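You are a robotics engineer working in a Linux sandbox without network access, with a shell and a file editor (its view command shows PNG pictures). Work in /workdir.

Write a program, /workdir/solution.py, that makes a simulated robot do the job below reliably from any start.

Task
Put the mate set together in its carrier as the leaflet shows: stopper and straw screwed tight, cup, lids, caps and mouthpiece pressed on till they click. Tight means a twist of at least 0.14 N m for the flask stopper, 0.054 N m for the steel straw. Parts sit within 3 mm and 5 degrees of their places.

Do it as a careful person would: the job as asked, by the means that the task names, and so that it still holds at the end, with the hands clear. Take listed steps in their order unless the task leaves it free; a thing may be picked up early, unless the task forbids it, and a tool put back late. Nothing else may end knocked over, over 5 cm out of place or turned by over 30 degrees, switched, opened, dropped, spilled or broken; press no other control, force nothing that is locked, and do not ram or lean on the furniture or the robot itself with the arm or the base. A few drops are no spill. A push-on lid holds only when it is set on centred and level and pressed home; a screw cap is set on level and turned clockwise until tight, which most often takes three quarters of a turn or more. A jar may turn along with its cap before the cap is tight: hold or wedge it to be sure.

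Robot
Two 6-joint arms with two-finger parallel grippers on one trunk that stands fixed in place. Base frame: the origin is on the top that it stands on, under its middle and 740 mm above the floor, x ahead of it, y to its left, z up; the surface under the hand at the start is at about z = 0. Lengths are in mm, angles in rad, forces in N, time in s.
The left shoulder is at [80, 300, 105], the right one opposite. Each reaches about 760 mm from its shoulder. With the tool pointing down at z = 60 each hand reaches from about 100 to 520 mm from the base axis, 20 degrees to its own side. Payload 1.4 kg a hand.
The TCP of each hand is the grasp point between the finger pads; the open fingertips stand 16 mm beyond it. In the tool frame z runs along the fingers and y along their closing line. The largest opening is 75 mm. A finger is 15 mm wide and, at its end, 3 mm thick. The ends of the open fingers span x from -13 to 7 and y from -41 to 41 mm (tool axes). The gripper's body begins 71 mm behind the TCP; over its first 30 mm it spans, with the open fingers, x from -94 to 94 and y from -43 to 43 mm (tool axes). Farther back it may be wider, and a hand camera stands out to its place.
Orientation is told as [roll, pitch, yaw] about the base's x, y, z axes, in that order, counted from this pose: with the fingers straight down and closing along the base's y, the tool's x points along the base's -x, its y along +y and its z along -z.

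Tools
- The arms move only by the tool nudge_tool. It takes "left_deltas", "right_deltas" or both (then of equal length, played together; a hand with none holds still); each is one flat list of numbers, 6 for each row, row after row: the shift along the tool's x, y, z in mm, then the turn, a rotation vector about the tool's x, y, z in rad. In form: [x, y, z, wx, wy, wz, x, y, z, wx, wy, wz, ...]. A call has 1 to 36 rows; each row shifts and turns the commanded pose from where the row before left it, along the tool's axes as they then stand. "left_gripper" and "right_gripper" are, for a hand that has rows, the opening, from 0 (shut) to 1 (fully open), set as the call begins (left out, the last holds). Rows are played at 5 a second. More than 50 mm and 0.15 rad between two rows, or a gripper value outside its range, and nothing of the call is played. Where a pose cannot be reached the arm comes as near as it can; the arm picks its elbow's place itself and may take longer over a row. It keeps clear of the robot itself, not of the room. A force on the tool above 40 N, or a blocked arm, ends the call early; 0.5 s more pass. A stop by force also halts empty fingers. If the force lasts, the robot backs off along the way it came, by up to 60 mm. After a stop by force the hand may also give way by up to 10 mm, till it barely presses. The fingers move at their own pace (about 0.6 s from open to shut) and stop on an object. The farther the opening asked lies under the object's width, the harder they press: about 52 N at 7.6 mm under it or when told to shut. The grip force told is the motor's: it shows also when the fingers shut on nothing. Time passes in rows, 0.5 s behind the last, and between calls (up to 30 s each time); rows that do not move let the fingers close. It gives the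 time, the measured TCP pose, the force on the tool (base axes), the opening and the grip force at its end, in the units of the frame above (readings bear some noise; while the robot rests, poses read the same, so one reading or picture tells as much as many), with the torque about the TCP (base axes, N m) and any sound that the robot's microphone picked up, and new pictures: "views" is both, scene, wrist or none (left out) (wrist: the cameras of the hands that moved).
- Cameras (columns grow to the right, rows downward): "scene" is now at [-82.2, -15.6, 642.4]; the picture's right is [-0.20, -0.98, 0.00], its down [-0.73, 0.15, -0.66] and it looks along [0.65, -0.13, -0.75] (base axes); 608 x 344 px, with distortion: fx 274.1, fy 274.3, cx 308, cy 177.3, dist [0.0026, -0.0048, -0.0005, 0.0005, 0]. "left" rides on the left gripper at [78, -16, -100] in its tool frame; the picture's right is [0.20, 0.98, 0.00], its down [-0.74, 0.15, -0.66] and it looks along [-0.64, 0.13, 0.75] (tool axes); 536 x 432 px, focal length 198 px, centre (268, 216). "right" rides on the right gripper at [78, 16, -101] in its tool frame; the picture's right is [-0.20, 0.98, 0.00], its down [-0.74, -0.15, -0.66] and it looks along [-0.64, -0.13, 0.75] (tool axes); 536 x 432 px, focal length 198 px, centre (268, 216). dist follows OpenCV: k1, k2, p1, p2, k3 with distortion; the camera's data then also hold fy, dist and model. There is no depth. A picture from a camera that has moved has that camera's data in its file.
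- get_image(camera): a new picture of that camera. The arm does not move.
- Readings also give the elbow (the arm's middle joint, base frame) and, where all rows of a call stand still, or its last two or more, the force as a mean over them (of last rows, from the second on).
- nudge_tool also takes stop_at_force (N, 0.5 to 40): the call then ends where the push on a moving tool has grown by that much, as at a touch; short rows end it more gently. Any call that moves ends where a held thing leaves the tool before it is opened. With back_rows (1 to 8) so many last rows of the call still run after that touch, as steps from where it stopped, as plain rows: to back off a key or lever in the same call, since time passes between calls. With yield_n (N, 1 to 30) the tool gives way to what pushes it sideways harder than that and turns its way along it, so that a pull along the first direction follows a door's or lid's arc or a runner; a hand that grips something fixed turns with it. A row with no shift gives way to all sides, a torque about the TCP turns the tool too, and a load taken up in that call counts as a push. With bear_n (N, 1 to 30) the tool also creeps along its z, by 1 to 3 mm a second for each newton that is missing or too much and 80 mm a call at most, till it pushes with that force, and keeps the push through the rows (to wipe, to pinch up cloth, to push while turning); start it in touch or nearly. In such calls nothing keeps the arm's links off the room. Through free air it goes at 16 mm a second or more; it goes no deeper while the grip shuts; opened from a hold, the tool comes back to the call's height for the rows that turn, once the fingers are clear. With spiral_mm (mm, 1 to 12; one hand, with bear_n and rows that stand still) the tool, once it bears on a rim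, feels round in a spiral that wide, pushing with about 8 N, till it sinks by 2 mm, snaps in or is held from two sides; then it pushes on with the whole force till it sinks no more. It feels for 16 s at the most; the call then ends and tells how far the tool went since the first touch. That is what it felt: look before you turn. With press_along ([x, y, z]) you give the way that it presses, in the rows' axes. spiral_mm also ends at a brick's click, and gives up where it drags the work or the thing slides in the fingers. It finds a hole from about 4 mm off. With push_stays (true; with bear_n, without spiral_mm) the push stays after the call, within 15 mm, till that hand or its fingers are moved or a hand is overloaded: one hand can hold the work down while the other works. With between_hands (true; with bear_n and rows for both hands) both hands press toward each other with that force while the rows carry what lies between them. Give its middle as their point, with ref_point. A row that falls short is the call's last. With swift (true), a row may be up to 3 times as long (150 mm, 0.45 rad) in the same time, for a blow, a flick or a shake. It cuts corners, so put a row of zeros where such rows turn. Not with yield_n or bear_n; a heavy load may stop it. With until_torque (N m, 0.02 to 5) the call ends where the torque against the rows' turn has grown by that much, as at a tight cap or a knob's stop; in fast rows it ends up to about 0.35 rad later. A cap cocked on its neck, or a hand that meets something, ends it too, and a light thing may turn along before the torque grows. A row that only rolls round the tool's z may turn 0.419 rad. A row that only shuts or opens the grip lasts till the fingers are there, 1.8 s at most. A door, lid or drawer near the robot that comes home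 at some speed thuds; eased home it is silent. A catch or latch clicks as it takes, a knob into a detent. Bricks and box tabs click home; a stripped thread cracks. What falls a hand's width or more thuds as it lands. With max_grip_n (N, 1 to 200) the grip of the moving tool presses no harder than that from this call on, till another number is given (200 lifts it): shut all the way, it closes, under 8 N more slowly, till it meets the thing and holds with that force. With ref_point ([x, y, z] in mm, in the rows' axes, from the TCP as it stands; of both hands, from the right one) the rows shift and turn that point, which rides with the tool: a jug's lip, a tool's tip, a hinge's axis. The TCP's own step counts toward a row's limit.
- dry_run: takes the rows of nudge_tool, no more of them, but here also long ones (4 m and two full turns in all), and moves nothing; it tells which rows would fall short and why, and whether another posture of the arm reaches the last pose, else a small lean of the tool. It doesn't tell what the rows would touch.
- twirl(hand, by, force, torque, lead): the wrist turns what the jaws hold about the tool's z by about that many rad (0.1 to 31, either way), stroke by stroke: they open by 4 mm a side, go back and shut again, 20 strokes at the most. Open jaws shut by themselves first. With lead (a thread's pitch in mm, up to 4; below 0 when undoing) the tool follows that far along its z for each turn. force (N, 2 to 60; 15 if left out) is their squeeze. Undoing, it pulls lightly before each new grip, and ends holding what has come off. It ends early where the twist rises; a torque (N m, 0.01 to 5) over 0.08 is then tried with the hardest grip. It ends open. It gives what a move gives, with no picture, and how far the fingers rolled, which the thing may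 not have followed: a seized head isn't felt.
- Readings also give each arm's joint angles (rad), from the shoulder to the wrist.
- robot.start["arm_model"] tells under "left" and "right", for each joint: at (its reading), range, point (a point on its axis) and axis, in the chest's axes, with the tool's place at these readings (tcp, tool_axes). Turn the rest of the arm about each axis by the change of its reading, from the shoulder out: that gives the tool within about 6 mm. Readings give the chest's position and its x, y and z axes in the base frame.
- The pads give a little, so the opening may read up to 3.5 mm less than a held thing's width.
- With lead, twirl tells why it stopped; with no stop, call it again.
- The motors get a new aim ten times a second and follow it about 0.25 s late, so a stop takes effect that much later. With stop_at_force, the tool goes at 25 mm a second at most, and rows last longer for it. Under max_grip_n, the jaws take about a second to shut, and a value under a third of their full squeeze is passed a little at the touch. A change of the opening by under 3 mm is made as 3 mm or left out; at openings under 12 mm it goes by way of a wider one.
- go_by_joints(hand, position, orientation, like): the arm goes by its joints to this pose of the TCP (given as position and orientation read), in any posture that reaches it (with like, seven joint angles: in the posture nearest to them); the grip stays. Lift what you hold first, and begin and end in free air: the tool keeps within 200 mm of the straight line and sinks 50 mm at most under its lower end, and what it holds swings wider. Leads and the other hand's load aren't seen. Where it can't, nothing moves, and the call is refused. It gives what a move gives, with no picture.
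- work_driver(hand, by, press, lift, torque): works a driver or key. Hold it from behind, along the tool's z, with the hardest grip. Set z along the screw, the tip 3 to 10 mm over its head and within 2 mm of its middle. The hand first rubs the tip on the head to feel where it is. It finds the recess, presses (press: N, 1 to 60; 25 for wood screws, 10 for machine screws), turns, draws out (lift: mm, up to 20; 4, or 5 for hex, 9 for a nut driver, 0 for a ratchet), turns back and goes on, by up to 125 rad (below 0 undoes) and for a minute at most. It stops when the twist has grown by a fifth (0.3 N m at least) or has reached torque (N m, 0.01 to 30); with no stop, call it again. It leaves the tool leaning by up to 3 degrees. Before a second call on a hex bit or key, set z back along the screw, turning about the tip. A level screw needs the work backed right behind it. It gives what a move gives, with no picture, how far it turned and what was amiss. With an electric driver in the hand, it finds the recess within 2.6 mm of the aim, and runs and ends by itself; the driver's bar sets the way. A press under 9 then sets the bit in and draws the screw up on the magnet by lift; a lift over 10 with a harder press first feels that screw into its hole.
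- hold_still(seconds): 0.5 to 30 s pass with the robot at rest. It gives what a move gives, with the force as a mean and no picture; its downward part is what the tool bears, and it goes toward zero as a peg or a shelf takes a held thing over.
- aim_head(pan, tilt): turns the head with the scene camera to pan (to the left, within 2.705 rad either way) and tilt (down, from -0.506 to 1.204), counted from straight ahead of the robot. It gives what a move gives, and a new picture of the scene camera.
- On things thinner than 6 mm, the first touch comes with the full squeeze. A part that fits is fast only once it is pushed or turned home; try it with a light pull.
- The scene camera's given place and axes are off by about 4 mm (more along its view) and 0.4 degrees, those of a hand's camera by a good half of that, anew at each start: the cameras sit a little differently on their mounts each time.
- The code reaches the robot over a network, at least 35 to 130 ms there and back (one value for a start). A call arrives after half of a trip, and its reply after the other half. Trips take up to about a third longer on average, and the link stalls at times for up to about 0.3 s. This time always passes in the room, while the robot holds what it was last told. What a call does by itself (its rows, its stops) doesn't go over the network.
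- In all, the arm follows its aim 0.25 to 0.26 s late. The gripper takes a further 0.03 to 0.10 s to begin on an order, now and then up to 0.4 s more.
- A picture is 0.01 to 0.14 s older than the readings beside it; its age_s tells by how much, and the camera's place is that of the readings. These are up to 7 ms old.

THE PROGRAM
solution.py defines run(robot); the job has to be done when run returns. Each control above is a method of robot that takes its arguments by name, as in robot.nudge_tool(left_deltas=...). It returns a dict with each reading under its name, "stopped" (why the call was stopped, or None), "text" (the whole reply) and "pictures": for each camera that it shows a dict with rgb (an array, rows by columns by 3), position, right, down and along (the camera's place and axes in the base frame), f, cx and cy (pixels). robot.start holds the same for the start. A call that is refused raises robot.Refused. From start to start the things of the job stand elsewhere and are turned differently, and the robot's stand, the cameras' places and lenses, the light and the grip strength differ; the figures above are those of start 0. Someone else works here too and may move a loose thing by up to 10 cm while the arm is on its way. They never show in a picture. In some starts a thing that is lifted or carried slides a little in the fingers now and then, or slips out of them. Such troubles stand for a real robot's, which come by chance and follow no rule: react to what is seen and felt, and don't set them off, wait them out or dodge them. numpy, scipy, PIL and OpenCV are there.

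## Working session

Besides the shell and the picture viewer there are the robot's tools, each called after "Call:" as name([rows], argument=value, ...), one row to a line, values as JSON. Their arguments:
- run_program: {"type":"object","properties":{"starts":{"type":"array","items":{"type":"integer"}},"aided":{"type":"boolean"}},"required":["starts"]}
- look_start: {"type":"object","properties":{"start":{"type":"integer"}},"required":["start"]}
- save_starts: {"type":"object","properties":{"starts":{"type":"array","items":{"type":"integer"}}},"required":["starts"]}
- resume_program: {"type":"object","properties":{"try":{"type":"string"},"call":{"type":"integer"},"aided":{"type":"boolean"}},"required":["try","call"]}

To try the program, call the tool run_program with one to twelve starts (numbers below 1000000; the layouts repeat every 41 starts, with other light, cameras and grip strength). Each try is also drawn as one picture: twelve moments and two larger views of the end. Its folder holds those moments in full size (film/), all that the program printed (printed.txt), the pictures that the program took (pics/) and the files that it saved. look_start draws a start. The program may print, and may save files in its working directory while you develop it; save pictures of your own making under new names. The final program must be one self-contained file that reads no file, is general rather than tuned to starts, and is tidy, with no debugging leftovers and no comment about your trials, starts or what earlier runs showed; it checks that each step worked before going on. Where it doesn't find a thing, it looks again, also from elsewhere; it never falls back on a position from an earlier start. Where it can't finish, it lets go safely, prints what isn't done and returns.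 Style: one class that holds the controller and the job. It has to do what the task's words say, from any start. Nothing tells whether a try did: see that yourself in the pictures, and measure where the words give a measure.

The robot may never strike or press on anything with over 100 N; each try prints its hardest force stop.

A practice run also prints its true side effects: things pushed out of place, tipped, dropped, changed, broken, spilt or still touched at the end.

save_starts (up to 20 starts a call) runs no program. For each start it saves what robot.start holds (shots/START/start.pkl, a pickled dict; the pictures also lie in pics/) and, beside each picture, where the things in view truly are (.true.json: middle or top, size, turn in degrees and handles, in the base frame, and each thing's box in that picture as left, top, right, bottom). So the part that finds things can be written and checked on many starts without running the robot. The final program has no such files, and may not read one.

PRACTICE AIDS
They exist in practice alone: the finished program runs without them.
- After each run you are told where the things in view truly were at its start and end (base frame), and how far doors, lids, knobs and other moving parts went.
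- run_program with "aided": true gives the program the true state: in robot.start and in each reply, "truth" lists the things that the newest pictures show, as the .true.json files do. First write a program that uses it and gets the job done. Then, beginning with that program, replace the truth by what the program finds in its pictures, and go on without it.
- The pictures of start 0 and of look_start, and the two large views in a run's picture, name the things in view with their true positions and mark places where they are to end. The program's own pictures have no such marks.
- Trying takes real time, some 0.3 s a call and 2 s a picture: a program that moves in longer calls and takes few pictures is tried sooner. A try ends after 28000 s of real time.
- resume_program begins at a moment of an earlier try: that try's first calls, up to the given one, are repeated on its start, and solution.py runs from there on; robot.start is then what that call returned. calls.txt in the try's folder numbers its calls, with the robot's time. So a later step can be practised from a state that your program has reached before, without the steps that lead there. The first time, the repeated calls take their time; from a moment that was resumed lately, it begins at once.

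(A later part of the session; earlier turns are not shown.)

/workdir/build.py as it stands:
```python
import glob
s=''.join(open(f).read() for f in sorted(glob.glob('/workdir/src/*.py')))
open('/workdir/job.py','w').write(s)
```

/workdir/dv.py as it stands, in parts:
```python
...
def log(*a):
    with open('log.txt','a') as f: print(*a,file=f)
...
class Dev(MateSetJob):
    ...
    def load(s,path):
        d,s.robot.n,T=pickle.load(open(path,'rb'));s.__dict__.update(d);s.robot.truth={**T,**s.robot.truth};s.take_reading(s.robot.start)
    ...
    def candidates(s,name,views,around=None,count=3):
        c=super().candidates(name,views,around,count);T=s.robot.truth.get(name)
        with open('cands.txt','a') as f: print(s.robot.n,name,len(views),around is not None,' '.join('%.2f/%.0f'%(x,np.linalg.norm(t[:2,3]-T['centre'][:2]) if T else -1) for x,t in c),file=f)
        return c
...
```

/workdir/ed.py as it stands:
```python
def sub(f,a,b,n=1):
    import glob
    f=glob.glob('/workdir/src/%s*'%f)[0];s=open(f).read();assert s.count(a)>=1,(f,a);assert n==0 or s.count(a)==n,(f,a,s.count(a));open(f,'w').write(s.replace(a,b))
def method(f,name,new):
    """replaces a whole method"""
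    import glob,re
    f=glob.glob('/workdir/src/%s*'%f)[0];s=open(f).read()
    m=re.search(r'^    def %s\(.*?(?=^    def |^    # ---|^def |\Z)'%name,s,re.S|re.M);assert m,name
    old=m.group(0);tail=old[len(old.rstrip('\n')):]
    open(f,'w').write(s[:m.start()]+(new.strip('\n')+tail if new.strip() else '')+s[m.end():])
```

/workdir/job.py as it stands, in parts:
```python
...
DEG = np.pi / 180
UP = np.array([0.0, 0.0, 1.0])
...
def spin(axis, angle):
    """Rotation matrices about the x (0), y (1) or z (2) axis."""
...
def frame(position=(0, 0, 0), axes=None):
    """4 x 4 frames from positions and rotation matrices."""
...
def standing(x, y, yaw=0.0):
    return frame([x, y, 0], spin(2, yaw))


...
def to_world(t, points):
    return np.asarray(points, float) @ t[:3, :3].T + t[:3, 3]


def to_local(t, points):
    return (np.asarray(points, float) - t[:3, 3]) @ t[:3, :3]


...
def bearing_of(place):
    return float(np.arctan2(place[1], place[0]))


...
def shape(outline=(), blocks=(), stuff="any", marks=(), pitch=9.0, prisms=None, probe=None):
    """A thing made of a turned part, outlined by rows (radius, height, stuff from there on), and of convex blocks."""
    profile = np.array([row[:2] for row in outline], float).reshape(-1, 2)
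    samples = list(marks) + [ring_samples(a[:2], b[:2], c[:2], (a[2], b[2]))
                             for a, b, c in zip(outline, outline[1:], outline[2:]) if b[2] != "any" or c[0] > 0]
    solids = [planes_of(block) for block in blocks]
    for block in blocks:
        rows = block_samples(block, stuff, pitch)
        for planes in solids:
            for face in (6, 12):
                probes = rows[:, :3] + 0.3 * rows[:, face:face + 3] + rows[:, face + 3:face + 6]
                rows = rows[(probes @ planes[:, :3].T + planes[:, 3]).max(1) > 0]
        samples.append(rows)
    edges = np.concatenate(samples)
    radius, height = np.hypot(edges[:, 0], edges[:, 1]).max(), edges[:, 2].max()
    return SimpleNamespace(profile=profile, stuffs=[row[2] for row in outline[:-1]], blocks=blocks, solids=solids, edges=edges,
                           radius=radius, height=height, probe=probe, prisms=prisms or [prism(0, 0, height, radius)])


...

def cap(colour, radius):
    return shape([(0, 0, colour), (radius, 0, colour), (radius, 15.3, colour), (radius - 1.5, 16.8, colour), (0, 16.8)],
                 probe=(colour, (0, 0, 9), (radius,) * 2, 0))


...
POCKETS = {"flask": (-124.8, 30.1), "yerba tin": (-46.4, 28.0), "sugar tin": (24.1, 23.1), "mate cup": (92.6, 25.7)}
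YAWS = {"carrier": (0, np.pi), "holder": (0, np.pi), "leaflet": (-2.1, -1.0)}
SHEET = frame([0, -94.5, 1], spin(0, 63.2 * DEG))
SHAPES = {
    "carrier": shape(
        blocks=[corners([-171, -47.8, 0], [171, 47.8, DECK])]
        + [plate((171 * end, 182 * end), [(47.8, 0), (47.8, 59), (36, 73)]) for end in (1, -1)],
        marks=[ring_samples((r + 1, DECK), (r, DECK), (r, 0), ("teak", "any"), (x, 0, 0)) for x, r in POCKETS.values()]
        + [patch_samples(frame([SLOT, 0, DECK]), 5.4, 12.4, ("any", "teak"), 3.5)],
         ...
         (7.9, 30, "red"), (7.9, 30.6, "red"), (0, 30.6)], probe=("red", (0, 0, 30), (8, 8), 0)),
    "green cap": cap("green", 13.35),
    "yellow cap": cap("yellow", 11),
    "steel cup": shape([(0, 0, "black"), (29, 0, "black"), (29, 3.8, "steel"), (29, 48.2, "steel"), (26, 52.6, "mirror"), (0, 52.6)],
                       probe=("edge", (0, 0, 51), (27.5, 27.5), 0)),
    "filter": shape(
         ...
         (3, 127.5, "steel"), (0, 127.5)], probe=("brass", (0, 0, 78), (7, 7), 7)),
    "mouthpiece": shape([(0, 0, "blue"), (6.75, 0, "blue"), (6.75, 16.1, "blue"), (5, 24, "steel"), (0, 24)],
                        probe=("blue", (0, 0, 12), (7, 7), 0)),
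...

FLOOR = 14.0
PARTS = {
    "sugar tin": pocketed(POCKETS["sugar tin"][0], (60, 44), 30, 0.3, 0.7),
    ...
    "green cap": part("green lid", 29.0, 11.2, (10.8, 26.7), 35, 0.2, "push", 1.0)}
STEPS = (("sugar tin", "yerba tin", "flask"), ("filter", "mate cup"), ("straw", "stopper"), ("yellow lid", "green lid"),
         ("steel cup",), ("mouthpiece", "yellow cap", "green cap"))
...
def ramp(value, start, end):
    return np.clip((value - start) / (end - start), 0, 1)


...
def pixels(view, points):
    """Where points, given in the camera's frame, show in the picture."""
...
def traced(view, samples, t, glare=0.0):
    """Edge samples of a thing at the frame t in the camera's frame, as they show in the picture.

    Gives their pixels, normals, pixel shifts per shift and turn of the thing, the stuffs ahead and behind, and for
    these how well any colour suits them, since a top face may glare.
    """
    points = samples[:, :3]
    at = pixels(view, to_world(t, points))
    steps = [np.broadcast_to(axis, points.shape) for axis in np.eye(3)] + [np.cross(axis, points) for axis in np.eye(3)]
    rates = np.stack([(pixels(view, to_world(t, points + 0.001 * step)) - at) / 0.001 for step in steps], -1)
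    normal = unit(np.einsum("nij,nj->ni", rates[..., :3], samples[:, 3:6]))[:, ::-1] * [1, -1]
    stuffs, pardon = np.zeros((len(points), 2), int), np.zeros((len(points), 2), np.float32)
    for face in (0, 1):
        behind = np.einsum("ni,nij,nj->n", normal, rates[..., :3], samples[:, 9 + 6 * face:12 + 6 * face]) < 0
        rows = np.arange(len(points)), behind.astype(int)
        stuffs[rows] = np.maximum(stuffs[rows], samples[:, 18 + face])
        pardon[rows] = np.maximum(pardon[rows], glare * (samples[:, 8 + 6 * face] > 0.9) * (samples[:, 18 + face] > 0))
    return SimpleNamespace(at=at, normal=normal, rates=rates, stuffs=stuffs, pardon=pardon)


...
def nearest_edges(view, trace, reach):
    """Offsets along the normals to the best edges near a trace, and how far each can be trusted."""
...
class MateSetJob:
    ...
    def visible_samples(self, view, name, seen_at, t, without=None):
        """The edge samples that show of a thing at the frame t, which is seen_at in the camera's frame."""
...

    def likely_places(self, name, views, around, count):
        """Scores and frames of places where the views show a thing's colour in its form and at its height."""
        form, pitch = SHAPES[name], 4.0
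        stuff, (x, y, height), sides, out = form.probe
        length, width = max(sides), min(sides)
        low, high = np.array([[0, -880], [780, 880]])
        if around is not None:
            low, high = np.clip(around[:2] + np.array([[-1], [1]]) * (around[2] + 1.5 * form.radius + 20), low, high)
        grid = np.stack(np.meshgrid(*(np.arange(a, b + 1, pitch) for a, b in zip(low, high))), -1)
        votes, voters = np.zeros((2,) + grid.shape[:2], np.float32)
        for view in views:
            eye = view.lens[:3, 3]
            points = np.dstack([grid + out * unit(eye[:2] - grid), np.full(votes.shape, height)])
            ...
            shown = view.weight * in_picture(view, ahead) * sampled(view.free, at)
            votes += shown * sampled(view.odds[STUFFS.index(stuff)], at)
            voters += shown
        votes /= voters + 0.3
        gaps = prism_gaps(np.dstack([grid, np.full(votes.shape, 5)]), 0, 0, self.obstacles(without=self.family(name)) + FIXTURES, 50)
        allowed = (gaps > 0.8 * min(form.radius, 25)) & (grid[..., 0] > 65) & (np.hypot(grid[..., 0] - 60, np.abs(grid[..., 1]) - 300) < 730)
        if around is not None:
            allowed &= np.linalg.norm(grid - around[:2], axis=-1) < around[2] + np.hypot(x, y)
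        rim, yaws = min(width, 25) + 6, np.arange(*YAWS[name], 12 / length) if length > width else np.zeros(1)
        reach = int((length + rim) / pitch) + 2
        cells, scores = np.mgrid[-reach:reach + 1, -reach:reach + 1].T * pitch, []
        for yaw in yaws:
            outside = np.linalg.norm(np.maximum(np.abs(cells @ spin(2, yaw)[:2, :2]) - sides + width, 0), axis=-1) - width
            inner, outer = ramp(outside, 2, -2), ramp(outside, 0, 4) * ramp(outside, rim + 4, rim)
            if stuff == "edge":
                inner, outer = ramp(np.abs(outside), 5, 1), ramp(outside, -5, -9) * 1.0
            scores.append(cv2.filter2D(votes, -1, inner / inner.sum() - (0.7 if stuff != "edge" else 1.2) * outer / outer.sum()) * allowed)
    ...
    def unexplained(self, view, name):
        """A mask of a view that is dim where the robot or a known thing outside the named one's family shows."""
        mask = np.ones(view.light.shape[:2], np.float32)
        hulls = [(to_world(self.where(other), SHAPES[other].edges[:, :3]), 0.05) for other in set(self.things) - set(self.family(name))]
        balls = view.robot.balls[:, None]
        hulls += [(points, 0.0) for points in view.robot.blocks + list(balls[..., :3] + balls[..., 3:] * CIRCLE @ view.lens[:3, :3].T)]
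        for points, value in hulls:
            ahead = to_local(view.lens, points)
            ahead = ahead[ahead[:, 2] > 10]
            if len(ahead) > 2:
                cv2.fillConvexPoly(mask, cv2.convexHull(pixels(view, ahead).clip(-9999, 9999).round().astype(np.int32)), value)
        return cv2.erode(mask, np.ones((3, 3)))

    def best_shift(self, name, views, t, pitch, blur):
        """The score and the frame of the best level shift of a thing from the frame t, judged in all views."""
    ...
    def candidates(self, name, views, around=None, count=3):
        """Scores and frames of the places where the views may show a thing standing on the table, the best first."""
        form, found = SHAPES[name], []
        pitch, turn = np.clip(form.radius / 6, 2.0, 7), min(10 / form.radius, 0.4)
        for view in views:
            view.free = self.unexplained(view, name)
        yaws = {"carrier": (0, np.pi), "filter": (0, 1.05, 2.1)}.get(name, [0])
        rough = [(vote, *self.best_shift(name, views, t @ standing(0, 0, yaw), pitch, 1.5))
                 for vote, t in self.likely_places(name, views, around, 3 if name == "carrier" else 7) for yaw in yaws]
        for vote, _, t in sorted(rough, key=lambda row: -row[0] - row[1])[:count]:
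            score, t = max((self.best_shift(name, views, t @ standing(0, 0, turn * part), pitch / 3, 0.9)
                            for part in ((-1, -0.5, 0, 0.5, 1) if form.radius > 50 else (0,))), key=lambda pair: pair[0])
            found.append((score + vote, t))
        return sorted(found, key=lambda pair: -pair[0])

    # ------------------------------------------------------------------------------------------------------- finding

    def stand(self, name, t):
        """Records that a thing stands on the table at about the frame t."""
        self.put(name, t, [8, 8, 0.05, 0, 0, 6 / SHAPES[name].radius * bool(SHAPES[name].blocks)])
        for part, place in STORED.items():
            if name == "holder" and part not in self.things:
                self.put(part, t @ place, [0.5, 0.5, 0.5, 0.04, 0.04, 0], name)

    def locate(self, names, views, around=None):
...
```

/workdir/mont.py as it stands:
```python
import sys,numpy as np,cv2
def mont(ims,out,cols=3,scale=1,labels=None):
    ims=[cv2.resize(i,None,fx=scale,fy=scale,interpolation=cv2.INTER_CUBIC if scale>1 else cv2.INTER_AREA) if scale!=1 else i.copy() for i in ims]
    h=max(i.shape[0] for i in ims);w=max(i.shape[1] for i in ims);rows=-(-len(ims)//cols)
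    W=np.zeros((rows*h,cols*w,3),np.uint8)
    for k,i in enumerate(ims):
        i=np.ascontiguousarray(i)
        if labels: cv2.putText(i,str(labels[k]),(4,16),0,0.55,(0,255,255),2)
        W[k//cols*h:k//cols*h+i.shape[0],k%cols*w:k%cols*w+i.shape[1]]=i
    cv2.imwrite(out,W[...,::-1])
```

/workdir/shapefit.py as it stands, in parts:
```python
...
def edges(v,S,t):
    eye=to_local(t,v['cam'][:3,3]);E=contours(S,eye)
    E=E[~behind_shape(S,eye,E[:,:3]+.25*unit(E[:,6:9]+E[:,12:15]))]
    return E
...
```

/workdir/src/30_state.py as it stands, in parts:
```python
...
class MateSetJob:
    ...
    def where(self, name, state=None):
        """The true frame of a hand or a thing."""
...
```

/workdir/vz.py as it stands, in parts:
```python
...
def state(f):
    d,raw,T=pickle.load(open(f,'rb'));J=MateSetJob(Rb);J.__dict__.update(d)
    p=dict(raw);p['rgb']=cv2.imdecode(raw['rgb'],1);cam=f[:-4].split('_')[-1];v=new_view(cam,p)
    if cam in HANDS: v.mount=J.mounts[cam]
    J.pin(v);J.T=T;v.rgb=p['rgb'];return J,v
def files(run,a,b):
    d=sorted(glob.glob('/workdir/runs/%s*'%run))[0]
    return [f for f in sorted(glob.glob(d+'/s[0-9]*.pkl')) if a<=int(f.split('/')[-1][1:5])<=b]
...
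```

View /workdir/v/a.png

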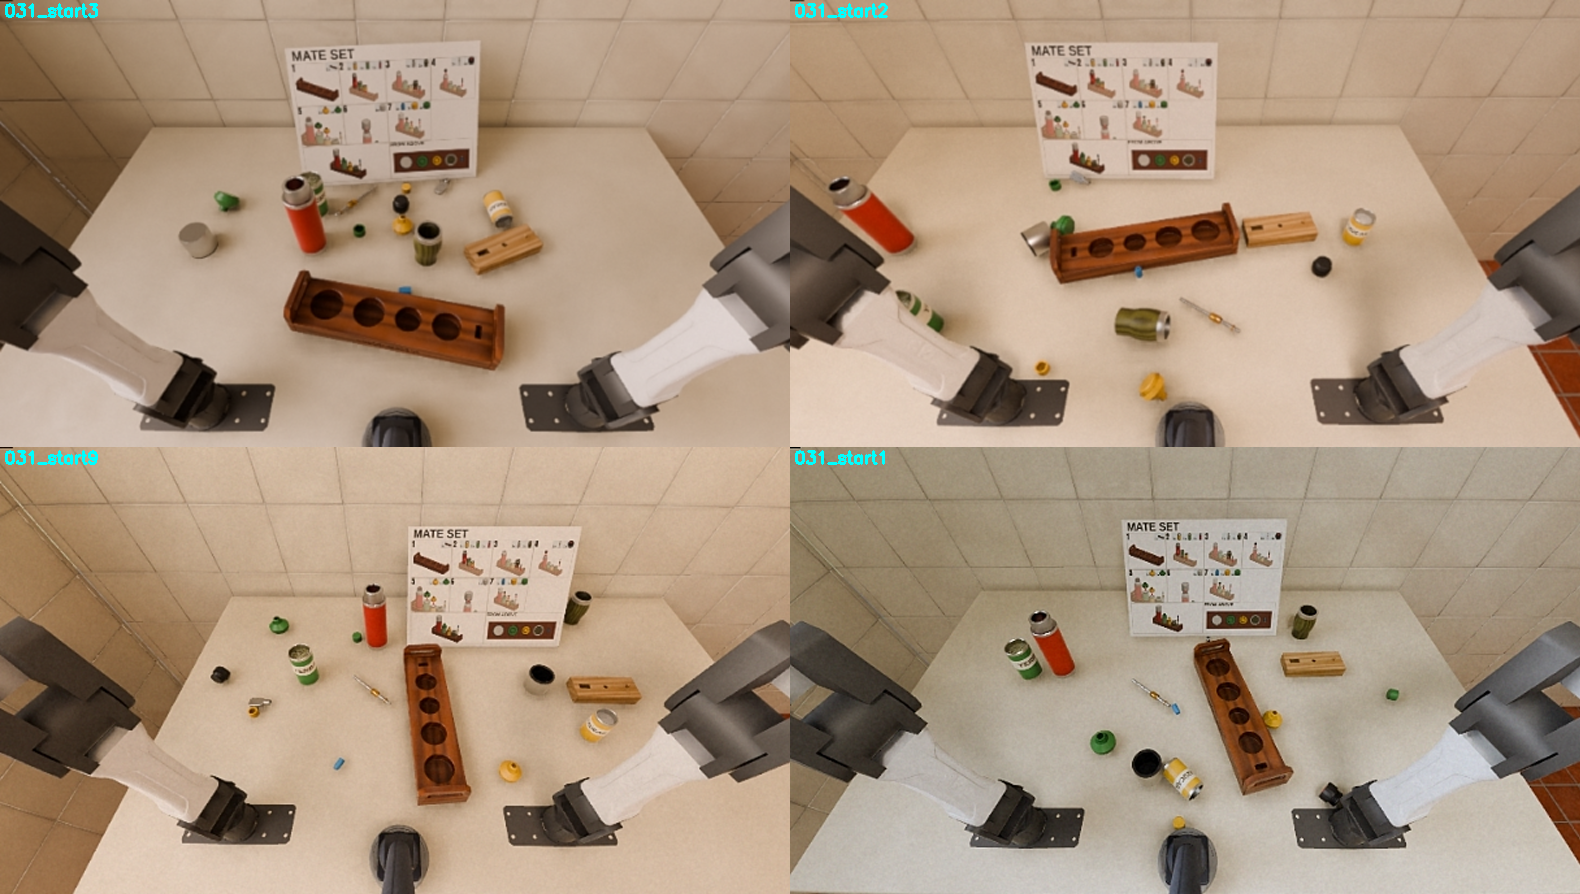

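```bash
cd /workdir; cat > fall.py <<'E'
from vz import *
import ast
def cases():
    for s in (1,2,3,9):
        run='031_start%d'%s;L=[l for l in open('runs/%s/log.txt'%run) if ' LOOK ' in l]
        ns=[int(l.split()[0]) for l in L]+[9999];ov=int([l for l in open('runs/%s/log.txt'%run) if 'OVERVIEWS' in l][0].split()[0])
        for k,l in enumerate(L):
            name=l.split(' LOOK ')[1].split(' {')[0];F=files(run,ns[k]+1,ns[k+1])
            if F:
                T=pickle.load(open(F[-1],'rb'))[2][name]
                yield run,name,T,F,files(run,ov+1,ov+3)
if __name__=='__main__':
    ims=[];Lb=[]
    for run,name,T,F,_ in cases():
        if T['tilt']<5: continue
        for f in F[:2]:
            J,v=state(f);c=to_local(v.lens,[T['centre']]);d=c[0,2];c=pixels(v,c)[0];h=max(SHAPES[name].height,50)*.75*198/d;k=80/h
            im=cv2.warpAffine(v.rgb,np.array([[k,0,80-k*c[0]],[0,k,80-k*c[1]]]),(160,160),flags=cv2.INTER_CUBIC)[::-1,::-1].copy()
            ims.append(im);Lb.append('%s %s %d'%(run[-1],name[:8],T['tilt']))
    mont(ims,'v/a.png',10,1,Lb)
E
python fall.py
```

```text
(no output)
```

View /workdir/v/a.png

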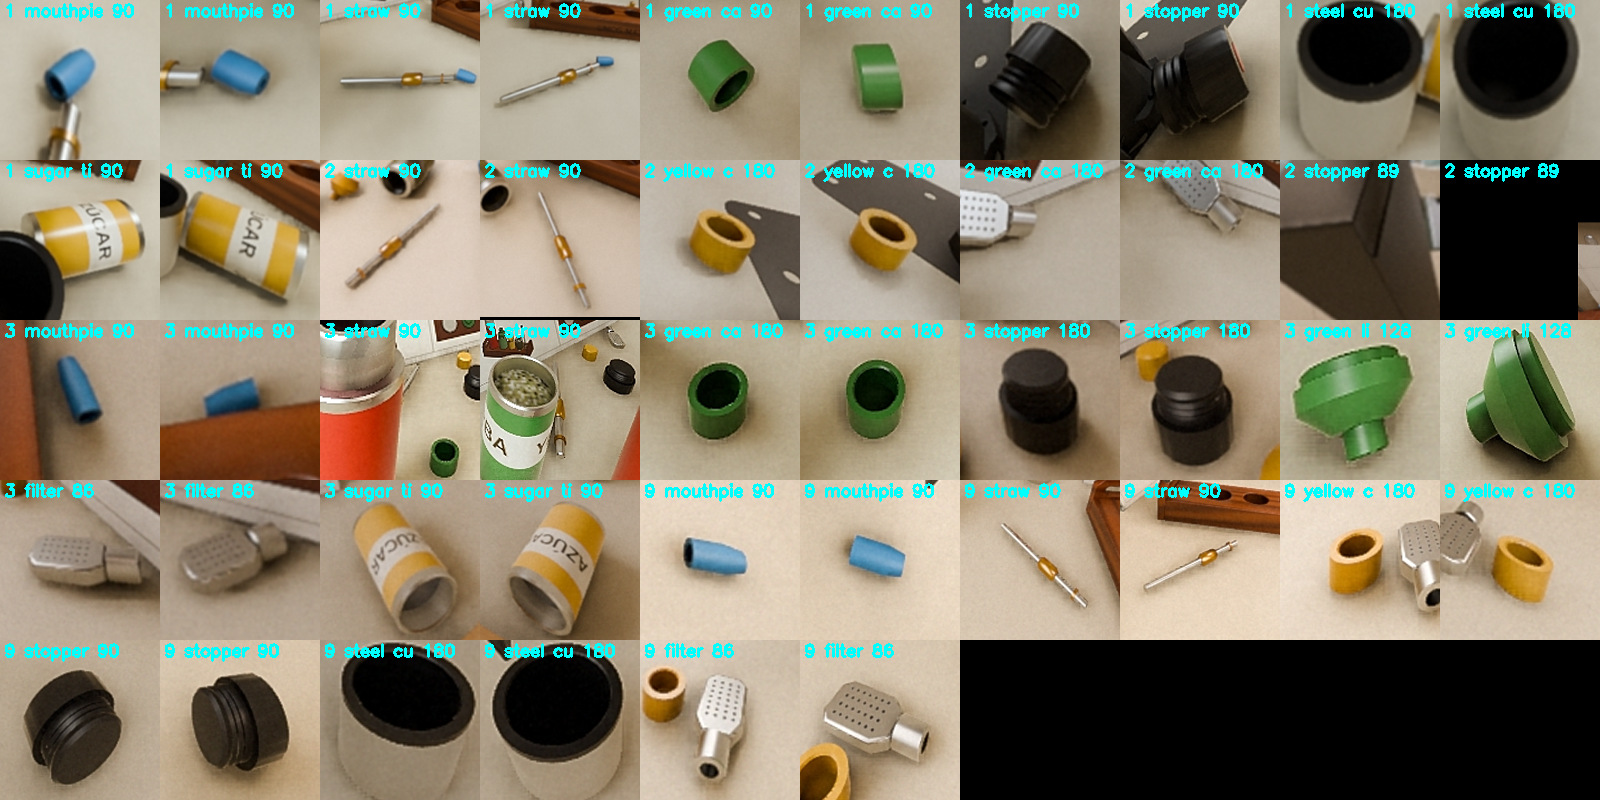

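```bash
cd /workdir; cp -r src src_ctx11; cat ed.py
cat > /tmp/e.py <<'E'
import sys;sys.path.insert(0,'/workdir')
from ed import *
sub('20','if b[2] != "any" or c[0] > 0]','if b[2] != "any" or min(a[0], c[0]) > 0]')
sub('20','''def cap(colour, radius):
    return shape([(0, 0, colour), (radius, 0, colour), (radius, 15.3, colour), (radius - 1.5, 16.8, colour), (0, 16.8)],
''','''def socket(bore, depth, stuff):
    """The start of the outline of a part that is open below."""
    return [(0, depth, "any"), (bore, depth, "any"), (bore, 0, stuff)]


def cap(colour, radius, bore):
    return shape(socket(bore, 11, colour) + [(radius, 0, colour), (radius, 15.3, colour), (radius - 1.5, 16.8, colour), (0, 16.8)],
''')
sub('20','cap("green", 13.35)','cap("green", 13.35, 9.7)')
sub('20','cap("yellow", 11)','cap("yellow", 11, 7.2)')
sub('20','''shape([(0, 0, "black"), (29, 0, "black"), (29, 3.8, "steel"), (29, 48.2, "steel"), (26, 52.6, "mirror"), (0, 52.6)],
                       probe''','''shape(
        socket(23, 45, "black") + [(29, 0, "black"), (29, 3.8, "steel"), (29, 48.2, "steel"), (26, 52.6, "mirror"), (0, 52.6)],
        probe''')
sub('20','shape([(0, 0, "blue"), (6.75, 0, "blue"),','shape(socket(4.2, 12, "blue") + [(6.75, 0, "blue"),')
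sub('20','YAWS = {"carrier": (0, np.pi), "holder": (0, np.pi), "leaflet": (-2.1, -1.0)}','YAWS = {"leaflet": (-2.1, -1.0)}')
sub('22','STEPS = (','''FALLEN = {
    "sugar tin": fallen("yellow", 39, 35, (90, 180)), "yerba tin": fallen("green", 50, 45, (90, 180)),
    "flask": fallen("red", 82, 68, (90,)), "filter": fallen("speck", 24, 0, (86,)), "mate cup": fallen("olive", 38, 38, (90, 180)),
    "straw": fallen("brass", 78, 0, (90,)), "stopper": fallen("black", 17, 0, (90, 180)),
    "yellow lid": fallen("yellow", 17, 0, (122, 90, 180)), "green lid": fallen("green", 17, 0, (128, 90, 180)),
    "steel cup": fallen("speck", 26, 0, (90, 180)), "mouthpiece": fallen("blue", 12, 0, (90, 180)),
    "yellow cap": fallen("yellow", 8, 0, (90, 180)), "green cap": fallen("green", 8, 0, (90, 180))}
STEPS = (''')
sub('22','''FLOOR = 14.0
''','''def fallen(stuff, middle, length, leans):
    """A fallen part shows a stuff round this height on its axis, so far each way; it rests at these leans in degrees."""
    return SimpleNamespace(stuff=stuff, middle=middle, length=length, leans=np.multiply(leans, DEG))


def outline_of(name, t):
    return to_world(t, SHAPES[name].edges[:, :3])


def leaning(name, lean):
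    """The frame of a part that touches the table and leans toward x, with its middle over the origin."""
    t = frame(axes=spin(1, lean)) @ frame(-FALLEN[name].middle * UP)
    return frame(-outline_of(name, t)[:, 2].min() * UP) @ t


def upright(t):
    return t[2, 2] > 0.95


FLOOR = 14.0
''')
sub('50','''    def likely_places(self, name, views, around, count):
        """Scores and frames of places where the views show a thing's colour in its form and at its height."""
        form, pitch = SHAPES[name], 4.0
        stuff, (x, y, height), sides, out = form.probe
''','''    def likely_places(self, name, probe, views, around, count):
        """Scores and frames of places where the views show a thing's probe: a patch of a stuff at some height."""
        form, pitch = SHAPES[name], 4.0
        stuff, (x, y, height), sides, out = probe
''')
sub('50','np.arange(*YAWS[name], 12 / length)','np.arange(*YAWS.get(name, (0, np.pi)), 12 / length)')
sub('50','self.likely_places(name, views, around, 3 if','self.likely_places(name, form.probe, views, around, 3 if')
sub('50','[(to_world(self.where(other), SHAPES[other].edges[:, :3]), 0.05)','[(outline_of(other, self.where(other)), 0.05)')
sub('50','''    # ------------------------------------------------------------------------------------------------------- finding
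''','''    def fallen_candidates(self, name, views, around=None, count=3):
        """Scores and frames of the best postures of a fallen part at the places where the views may show it."""
        form, look, found = SHAPES[name], FALLEN[name], []
        pitch, turn = np.clip(form.radius / 6, 2.0, 7), min(8 / max(look.middle, form.radius), 0.4)
        for view in views:
            view.free = self.unexplained(view, name)
        probe = look.stuff, (0, 0, form.radius), (max(look.length, form.radius), form.radius), 0
        for vote, place in self.likely_places(name, probe, views, around, count):
            for lean in look.leans:
                rest = leaning(name, lean)
                yaws = np.arange(-1, 2) * turn if look.length else np.arange(-np.pi / 2, np.pi / 2, turn)
                for half in (0, np.pi)[:1 + (lean < 3)]:
                    _, t = max((self.best_shift(name, views, place @ standing(0, 0, half + yaw) @ rest, pitch, 2.0)
                                for yaw in (yaws if lean < 3 else [0])), key=lambda pair: pair[0])
                    for fine in (0.5, 0.25):
                        score, t = max((self.best_shift(name, views, t @ np.linalg.inv(rest) @ standing(0, 0, fine * turn * way) @ rest,
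                                                        pitch * fine, 1.0) for way in (-1, 0, 1)), key=lambda pair: pair[0])
                    found.append((score + vote, t))
        return sorted(found, key=lambda pair: -pair[0])

    def evidence(self, name, views, t):
        """How much the edges in close views speak for a part being at about the frame t."""
        counts = [len(self.visible_samples(view, name, np.linalg.inv(view.lens) @ t, t, [name])) for view in views]
        scores = [self.best_shift(name, [view], t, 0.5, 0.8)[0] for view in views]
        return np.dot(counts, np.subtract(scores, 0.2))

    # ------------------------------------------------------------------------------------------------------- finding
''')
E
python /tmp/e.py; python build.py; cat > t18.py <<'E'
from fall import *
ims=[];Lb=[]
for run,name,T,F,O in cases():
    if len(sys.argv)>1 and name not in sys.argv[1:]: continue
    V=[state(f) for f in F];J=V[-1][0];V=[v for _,v in V];c=np.array(T['centre']);t0=time.process_time()
    if c[2]>100: continue
    ar=np.r_[c[:2]+[15,-10],60];C=J.candidates(name,V,ar)[:1]+J.fallen_candidates(name,V,ar,2)
    E=sorted([(J.evidence(name,V,t),s,k) for k,(s,t) in enumerate(C)],reverse=True)
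    def d(k): t=C[k][1];return '%d/%d/%.0f'%(np.arccos(np.clip(t[2,2],-1,1))/DEG+.5,bearing_of(t[:3,2])/DEG,np.linalg.norm(to_world(t,[0,0,SHAPES[name].height/2])[:2]-c[:2]))
    print(run[-1],name,'T',T['tilt'],'|',' '.join('%.0f,%.2f:%s'%(e,s,d(k)) for e,s,k in E[:3]),'%.0fs'%(time.process_time()-t0),flush=True)
    if E and T['tilt']>5:
        t=C[E[0][2]][1]
        for v in V[:2]:
            cc=to_local(v.lens,[c]);dd=cc[0,2];cc=pixels(v,cc)[0];h=max(SHAPES[name].height,40)*.75*198/dd;k=80/h;M=np.array([[k,0,80-k*cc[0]],[0,k,80-k*cc[1]]])
            im=cv2.warpAffine(v.rgb,M,(160,160),flags=cv2.INTER_CUBIC);sa=np.linalg.inv(v.lens)@t;S=J.visible_samples(v,name,sa,t,[name])
            for p in pixels(v,to_world(sa,S[:,:3])): cv2.circle(im,tuple((M@[*p,1]).round().astype(int).tolist()),1,(255,0,255),-1)
            ims.append(im[::-1,::-1].copy());Lb.append(run[-1])
mont(ims,'v/a.png',10,1,Lb)
E
python t18.py
```

```text
def sub(f,a,b,n=1):
    import glob
    f=glob.glob('/workdir/src/%s*'%f)[0];s=open(f).read();assert s.count(a)>=1,(f,a);assert n==0 or s.count(a)==n,(f,a,s.count(a));open(f,'w').write(s.replace(a,b))
def method(f,name,new):
    """replaces a whole method"""
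    import glob,re
    f=glob.glob('/workdir/src/%s*'%f)[0];s=open(f).read()
    m=re.search(r'^    def %s\(.*?(?=^    def |^    # ---|^def |\Z)'%name,s,re.S|re.M);assert m,name
    old=m.group(0);tail=old[len(old.rstrip('\n')):]
    open(f,'w').write(s[:m.start()]+(new.strip('\n')+tail if new.strip() else '')+s[m.end():])
1 mouthpiece T 90 | 71,1.43:90/-155/4 50,1.36:90/30/5 -1,0.89:0/0/5 0s
1 straw T 90 | 55,1.04:90/-128/1 31,1.01:90/52/28 -7,0.32:90/49/55 2s
1 yellow cap T 0 | 59,1.40:180/5/4 42,1.58:0/0/5 31,1.50:90/95/1 1s
1 green cap T 90 | 89,1.58:90/70/2 88,1.58:90/72/2 16,1.06:0/0/3 0s
1 stopper T 90 | 19,0.70:90/47/13 -0,0.41:0/0/2 -2,0.59:90/135/9 0s
1 steel cup T 180 | 127,0.78:180/-3/1 55,0.96:0/0/4 29,0.50:90/161/1 0s
1 sugar tin T 90 | -28,0.65:90/-21/30 -33,0.63:90/158/30 -38,0.49:0/0/16 0s
2 mouthpiece T 0 | 33,1.16:0/0/1 32,1.15:180/11/3 12,1.11:90/-138/5 0s
2 straw T 90 | 73,1.13:90/-121/4 10,0.98:90/62/24 -7,0.45:90/-124/21 2s
2 yellow cap T 180 | 80,1.48:180/-11/0 47,1.38:0/0/1 21,1.23:90/58/3 0s
2 green cap T 180 | 108,0.99:180/17/66 30,0.67:0/0/62 28,0.78:90/170/61 0s
2 steel cup T 0 | -33,0.14:0/0/70 0s
2 green lid T 0 |  0s
2 yellow lid T 0 |  0s
2 filter T 0 | -26,0.13:86/-94/34 -26,0.14:86/90/41 -27,0.14:86/91/40 1s
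2 mate cup T 0 |  0s
3 mouthpiece T 90 | 53,1.45:90/90/4 49,1.57:90/-90/4 3,1.06:0/0/7 0s
3 straw T 90 | 53,1.09:90/135/2 1,0.85:90/-35/27 -10,0.29:90/134/24 2s
3 yellow cap T 0 | 51,1.22:180/0/4 51,1.39:0/0/5 17,1.26:90/-109/3 1s
3 green cap T 180 | 123,1.57:180/5/2 74,1.62:0/0/4 38,1.35:90/-138/2 0s
3 stopper T 180 | 72,1.37:180/17/4 15,1.08:90/76/3 8,1.04:90/-132/2 0s
3 green lid T 128 | 104,1.29:128/153/3 1,0.93:90/-98/4 -1,0.93:90/-95/4 1s
3 yellow lid T 0 | 114,1.56:0/0/4 29,1.15:122/71/6 26,1.16:90/84/6 1s
3 filter T 86 | -4,0.40:86/-27/14 -14,0.32:86/156/11 -21,0.15:86/85/53 1s
3 sugar tin T 90 | -38,0.64:90/115/39 -40,0.63:180/95/22 -45,0.63:90/-90/27 0s
9 mouthpiece T 90 | 71,1.67:90/153/2 53,1.51:90/-26/2 -4,0.93:0/0/6 0s
9 straw T 90 | 64,1.05:90/-131/1 17,0.92:90/40/27 -3,0.31:90/52/68 2s
9 yellow cap T 180 | 92,1.38:180/-11/2 71,1.64:0/0/2 30,1.20:90/-101/3 0s
9 green cap T 0 | 40,1.43:0/0/3 30,1.20:180/-5/5 10,1.18:90/47/12 0s
9 stopper T 90 | 80,1.38:90/-15/2 32,1.19:90/175/2 30,1.16:180/-11/4 0s
9 steel cup T 180 | 97,0.79:180/3/2 51,0.91:0/0/2 23,0.60:90/-171/6 1s
9 green lid T 0 | 124,1.37:0/0/1 1,0.91:90/-9/7 -10,0.87:128/-17/8 1s
9 filter T 86 | 39,0.55:86/-93/1 31,0.52:86/-90/1 -5,0.48:86/10/35 1s
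```

View /workdir/v/a.png

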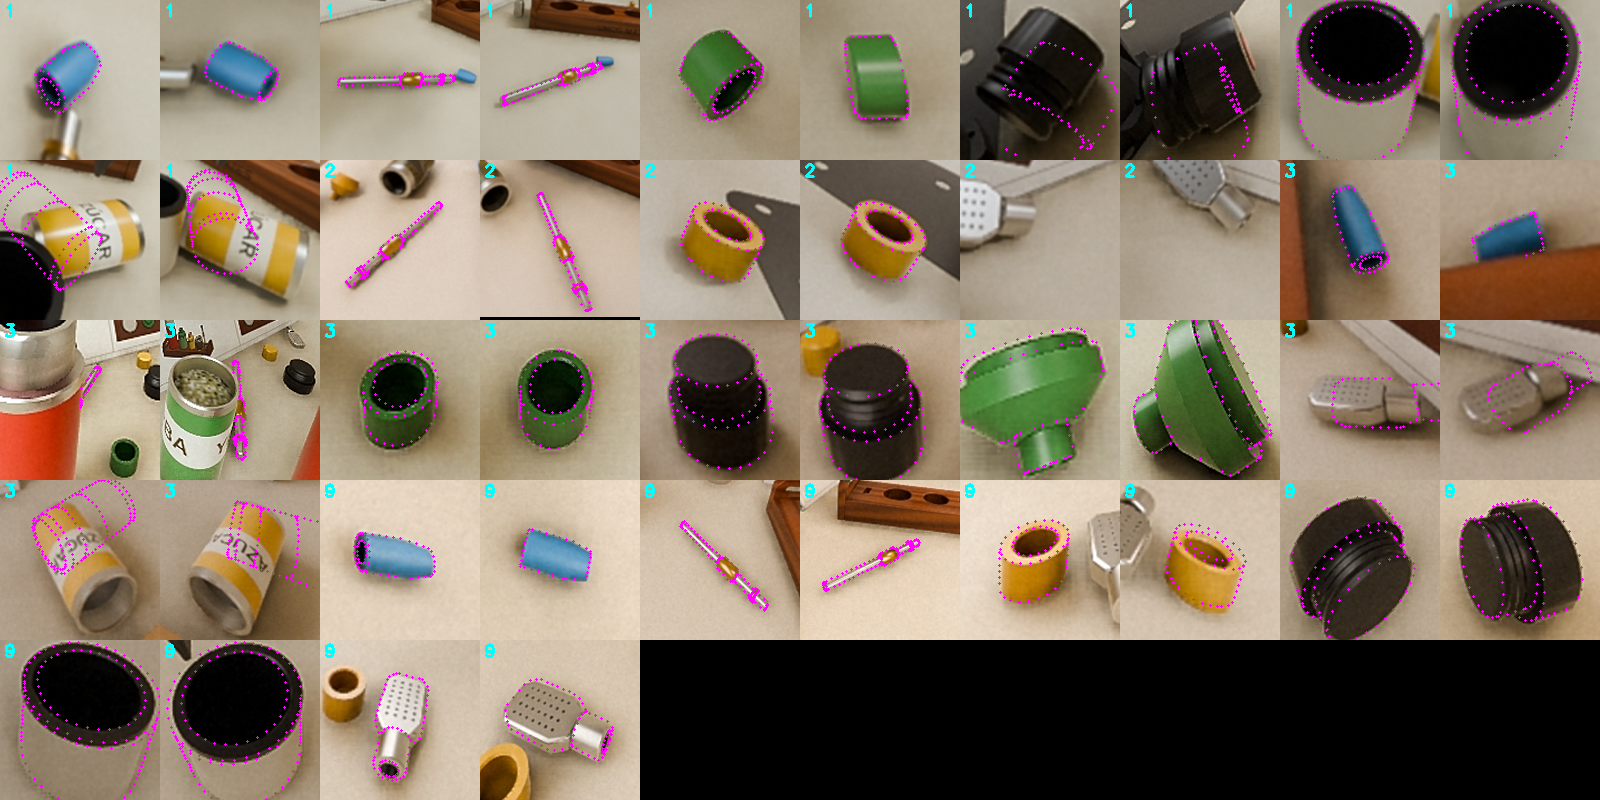

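```bash
cd /workdir; cat > /tmp/e.py <<'E'
import sys,re;sys.path.insert(0,'/workdir')
from ed import *
s=open('src/22_parts.py').read()
s=re.sub(r'FALLEN = \{.*?\}\n','''FALLEN = {
    "sugar tin": fallen("yellow", 20), "yerba tin": fallen("green", 25), "flask": fallen("red", 45, [90]),
    "filter": fallen("speck", 26, [86]), "mate cup": fallen("olive", 38), "straw": fallen("brass", 78, [90]),
    "stopper": fallen("black", 17), "yellow lid": fallen("yellow", 17, [122, 90, 180]), "green lid": fallen("green", 17, [128, 90, 180]),
    "steel cup": fallen("speck", 26), "mouthpiece": fallen("blue", 12), "yellow cap": fallen("yellow", 8), "green cap": fallen("green", 8)}
''',s,flags=re.S)
s=re.sub(r'def fallen\(.*?\n\n\n','''def fallen(stuff, middle, leans=(90, 180)):
    """A fallen part shows a stuff round this height on its axis, and it rests at one of these leans, in degrees."""
    return SimpleNamespace(stuff=stuff, middle=middle, leans=np.multiply(leans, DEG))


''',s,flags=re.S)
open('src/22_parts.py','w').write(s)
method('50','fallen_candidates','''
    def fallen_candidates(self, name, views, around=None, count=3):
        """Scores and frames of the best postures of a fallen part at the places where the views may show it."""
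        def best_turned(place, yaws, pitch, blur):
            score, t = max((self.best_shift(name, views, place @ standing(0, 0, yaw) @ rest, pitch, blur) for yaw in yaws),
                           key=lambda pair: pair[0])
            return score, t @ np.linalg.inv(rest)

        form, look, found = SHAPES[name], FALLEN[name], []
        pitch, turn = max(form.radius / 6, 3.0), min(12 / form.height, 0.4)
        for view in views:
            view.free = self.unexplained(view, name)
        probe = look.stuff, (0, 0, form.radius), (form.radius, form.radius), 0
        for vote, spot in self.likely_places(name, probe, views, around, count):
            for lean in look.leans:
                rest = leaning(name, lean)
                for yaws in np.array_split(np.arange(0, 2 * np.pi, turn), 4) if lean < 3 else [[0]]:
                    score, place = best_turned(spot, yaws, pitch, 2.5)
                    for fine in (0.6, 0.3, 0.15):
                        score, place = best_turned(place, np.arange(-1, 2) * fine * turn, fine * pitch / 2, 0.7 + 1.5 * fine)
                    found.append((score + vote, place @ rest))
        return sorted(found, key=lambda pair: -pair[0])
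''')
method('50','evidence','''
    def evidence(self, name, views, t):
        """By how many edge samples close views speak more for than against a part being at about the frame t."""
        total = 0
        for view in views:
            seen_at = np.linalg.inv(view.lens) @ self.best_shift(name, [view], t, 0.5, 0.8)[1]
            samples = self.visible_samples(view, name, seen_at, t, [name])
            samples = samples[samples[:, 18] != samples[:, 19]]
            if len(samples) >= 8:
                offsets, trust = nearest_edges(view, traced(view, samples, seen_at, 0.6), 2)
                total += np.sum(np.minimum(2 * trust, 1) * ramp(np.abs(offsets), 1.8, 0.8) - 0.5)
        return total
''')
E
python /tmp/e.py; python build.py; sed -i 's/if c\[2\]>100: continue/if c[2]>100 or (run[-1]=="2" and name in("steel cup","green lid","yellow lid","filter","mate cup")): continue/; s/for e,s,k in E\[:3\])/for e,s,k in [E[0]]+[x for x in E if np.dot(C[x[2]][1][:3,2],C[E[0][2]][1][:3,2])<.85][:1])/' t18.py; python t18.py
```

```text
1 mouthpiece T 90 | 40,1.43:90/-153/4 18,1.35:90/29/5 1s
1 straw T 90 | 70,1.04:90/-129/1 20,1.01:90/52/28 3s
1 yellow cap T 0 | 29,1.58:0/0/5 20,1.39:180/10/4 1s
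1 green cap T 90 | 44,1.57:90/71/2 23,1.49:90/-107/2 1s
1 stopper T 90 | -15,0.59:90/-42/4 -16,0.41:0/0/2 1s
1 steel cup T 180 | 90,0.77:180/-3/1 -27,0.96:0/0/4 1s
1 sugar tin T 90 | 99,1.19:90/-136/1 -36,0.65:90/40/17 2s
2 mouthpiece T 0 | 33,1.16:0/0/1 7,1.09:90/153/6 1s
2 straw T 90 | 44,1.13:90/-124/4 -25,0.99:90/56/23 3s
2 yellow cap T 180 | 44,1.48:180/3/0 22,1.38:0/0/1 1s
2 green cap T 180 | 68,1.00:180/0/67 4,0.77:90/167/62 1s
3 mouthpiece T 90 | 28,1.45:90/89/4 19,1.56:90/-87/4 1s
3 straw T 90 | 67,1.10:90/135/2 -1,0.85:90/-38/27 2s
3 yellow cap T 0 | 26,1.39:0/0/5 -12,1.14:90/68/3 1s
3 green cap T 180 | 72,1.58:180/3/2 42,1.62:0/0/4 1s
3 stopper T 180 | 48,1.35:180/-13/3 -28,1.03:90/-47/6 1s
3 green lid T 128 | 76,1.30:128/153/3 -37,0.90:90/-25/16 1s
3 yellow lid T 0 | 85,1.56:0/0/4 -7,1.17:122/103/7 3s
3 filter T 86 | 11,0.46:86/-38/2 -3,0.34:86/158/10 1s
3 sugar tin T 90 | 143,1.36:90/-168/3 31,0.71:90/11/3 2s
9 mouthpiece T 90 | 47,1.69:90/150/2 29,1.52:90/-23/2 1s
9 straw T 90 | 75,1.05:90/-131/1 27,0.91:90/60/26 2s
9 yellow cap T 180 | 47,1.64:0/0/2 38,1.38:180/-6/2 1s
9 green cap T 0 | 14,1.43:0/0/3 -4,1.20:180/13/5 0s
9 stopper T 90 | 48,1.39:90/-16/2 -3,1.15:180/-6/4 1s
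9 steel cup T 180 | 83,0.79:180/3/1 13,0.91:0/0/2 1s
9 green lid T 0 | 78,1.37:0/0/1 -37,0.92:90/-27/9 1s
9 filter T 86 | 63,0.55:86/-92/1 19,0.38:86/97/2 1s
```

```bash
cd /workdir; cat > /tmp/e.py <<'E'
import sys,re;sys.path.insert(0,'/workdir')
from ed import *
sub('25','''        pardon[rows] = np.maximum(pardon[rows], glare * (samples[:, 8 + 6 * face] > 0.9) * (samples[:, 18 + face] > 0))
''','''        on_top = samples[:, 6 + 6 * face:9 + 6 * face] @ (view.lens @ t)[2, :3] > 0.9
        pardon[rows] = np.maximum(pardon[rows], glare * on_top * (samples[:, 18 + face] > 0))
''')
E
python /tmp/e.py; python build.py; cat > /tmp/t.py <<'E'
import sys;sys.path.insert(0,'/workdir')
from fall import *
ims=[];Lb=[]
for run,name,T,F,O in cases():
    if not(name=='yellow cap' and run[-1] in '91'): continue
    V=[state(f) for f in F];J=V[-1][0];V=[v for _,v in V];c=np.array(T['centre'])
    ar=np.r_[c[:2]+[15,-10],60];C=J.candidates(name,V,ar)[:1]+[x for x in J.fallen_candidates(name,V,ar,2) if x[1][2,2]<-.9][:1]
    for s,t in C:
        for v in V:
            cc=to_local(v.lens,[c]);dd=cc[0,2];cc=pixels(v,cc)[0];h=24*198/dd;k=125/h;M=np.array([[k,0,125-k*cc[0]],[0,k,125-k*cc[1]]])
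            im=cv2.warpAffine(v.rgb,M,(250,250),flags=cv2.INTER_CUBIC);sa=np.linalg.inv(v.lens)@J.best_shift(name,[v],t,.5,.8)[1];S=J.visible_samples(v,name,sa,t,[name]);S=S[S[:,18]!=S[:,19]]
            tr=traced(v,S,sa,.6);o,u=nearest_edges(v,tr,2);a=np.minimum(2*u,1)*ramp(abs(o),1.8,.8)
            for p,x in zip(tr.at,a): cv2.circle(im,tuple((M@[*p,1]).round().astype(int).tolist()),2,(0,255,0) if x>.5 else (255,0,255),-1)
            ims.append(im[::-1,::-1].copy());Lb.append('%s %.0f'%(run[-1],J.evidence(name,[v],t)))
mont(ims,'v/a.png',6,1,Lb)
E
python /tmp/t.py
```

```text
(no output)
```

View /workdir/v/a.png

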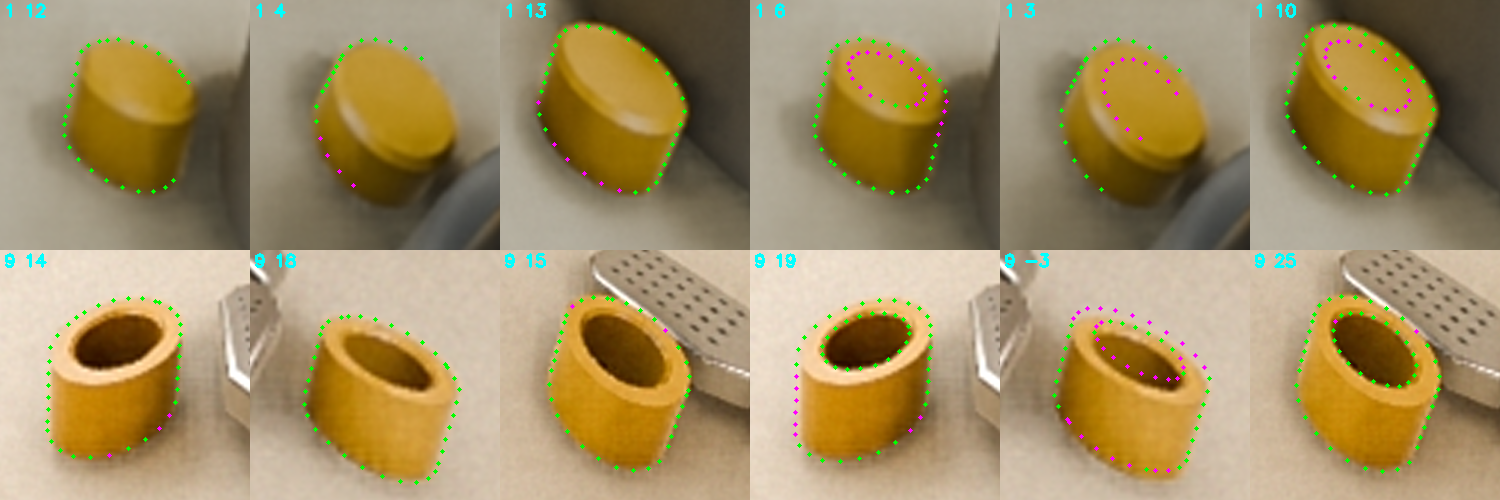

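```bash
cd /workdir; cat > /tmp/e.py <<'E'
import sys,re;sys.path.insert(0,'/workdir')
from ed import *
method('50','evidence','''
    def evidence(self, name, views, t):
        """By how many edge samples close views speak more for than against a part being at about the frame t."""
        def net_support(view, samples, seen_at):
            offsets, trust = nearest_edges(view, traced(view, samples, seen_at, 0.6), 1.5)
            return np.sum(np.minimum(2 * trust, 1) * ramp(np.abs(offsets), 1.6, 0.6) - 0.5)

        total, shifts = 0, frame(np.mgrid[-2:3, -2:3, :1].reshape(3, -1).T)
        for view in views:
            seen_at = np.linalg.inv(view.lens) @ t
            samples = self.visible_samples(view, name, seen_at, t, [name])
            samples = samples[samples[:, 18] != samples[:, 19]]
            if len(samples) >= 8:
                total += max(net_support(view, samples, shift @ seen_at) for shift in shifts)
        return total
''')
E
python /tmp/e.py; python build.py; python t18.py
```

```text
1 mouthpiece T 90 | 37,1.43:90/-153/4 18,1.35:90/29/5 1s
1 straw T 90 | 57,1.04:90/-129/1 10,1.01:90/52/28 3s
1 yellow cap T 0 | 19,1.58:0/0/5 13,1.39:180/10/4 2s
1 green cap T 90 | 37,1.57:90/71/2 17,1.47:90/-109/2 1s
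1 stopper T 90 | -21,0.59:180/-16/11 -21,0.41:0/0/2 1s
1 steel cup T 180 | 84,0.77:180/-3/1 -41,0.96:0/0/4 1s
1 sugar tin T 90 | 85,1.19:90/-136/1 -45,0.65:90/40/17 2s
2 mouthpiece T 0 | 36,1.16:0/0/1 9,1.16:180/10/3 1s
2 straw T 90 | 36,1.13:90/-124/4 -21,0.99:90/56/23 3s
2 yellow cap T 180 | 35,1.48:180/3/0 18,1.38:0/0/1 1s
2 green cap T 180 | 63,1.00:180/0/67 14,0.67:0/0/62 1s
3 mouthpiece T 90 | 28,1.45:90/91/5 17,1.57:90/-88/4 1s
3 straw T 90 | 76,1.10:90/135/2 -1,0.85:90/-38/27 3s
3 yellow cap T 0 | 13,1.39:0/0/5 -3,1.21:180/-3/4 1s
3 green cap T 180 | 59,1.58:180/3/2 23,1.62:0/0/4 1s
3 stopper T 180 | 47,1.35:180/-13/3 -22,1.03:90/-47/6 1s
3 green lid T 128 | 68,1.30:128/153/3 -37,0.89:0/0/12 2s
3 yellow lid T 0 | 73,1.56:0/0/4 -6,1.17:122/103/7 3s
3 filter T 86 | 27,0.46:86/-38/2 -1,0.34:86/158/10 1s
3 sugar tin T 90 | 137,1.36:90/-168/3 46,0.71:90/11/3 3s
9 mouthpiece T 90 | 49,1.69:90/150/2 22,1.52:90/-23/2 1s
9 straw T 90 | 80,1.05:90/-131/1 14,0.91:90/60/26 3s
9 yellow cap T 180 | 43,1.64:0/0/2 42,1.38:180/-6/2 1s
9 green cap T 0 | 10,1.43:0/0/3 2,1.20:180/13/5 1s
9 stopper T 90 | 47,1.37:90/-16/2 -1,1.15:180/-6/4 1s
9 steel cup T 180 | 90,0.79:180/3/1 8,0.91:0/0/2 1s
9 green lid T 0 | 66,1.37:0/0/1 -36,0.91:90/-5/7 2s
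9 filter T 86 | 46,0.55:86/-92/1 16,0.38:86/97/2 1s
```

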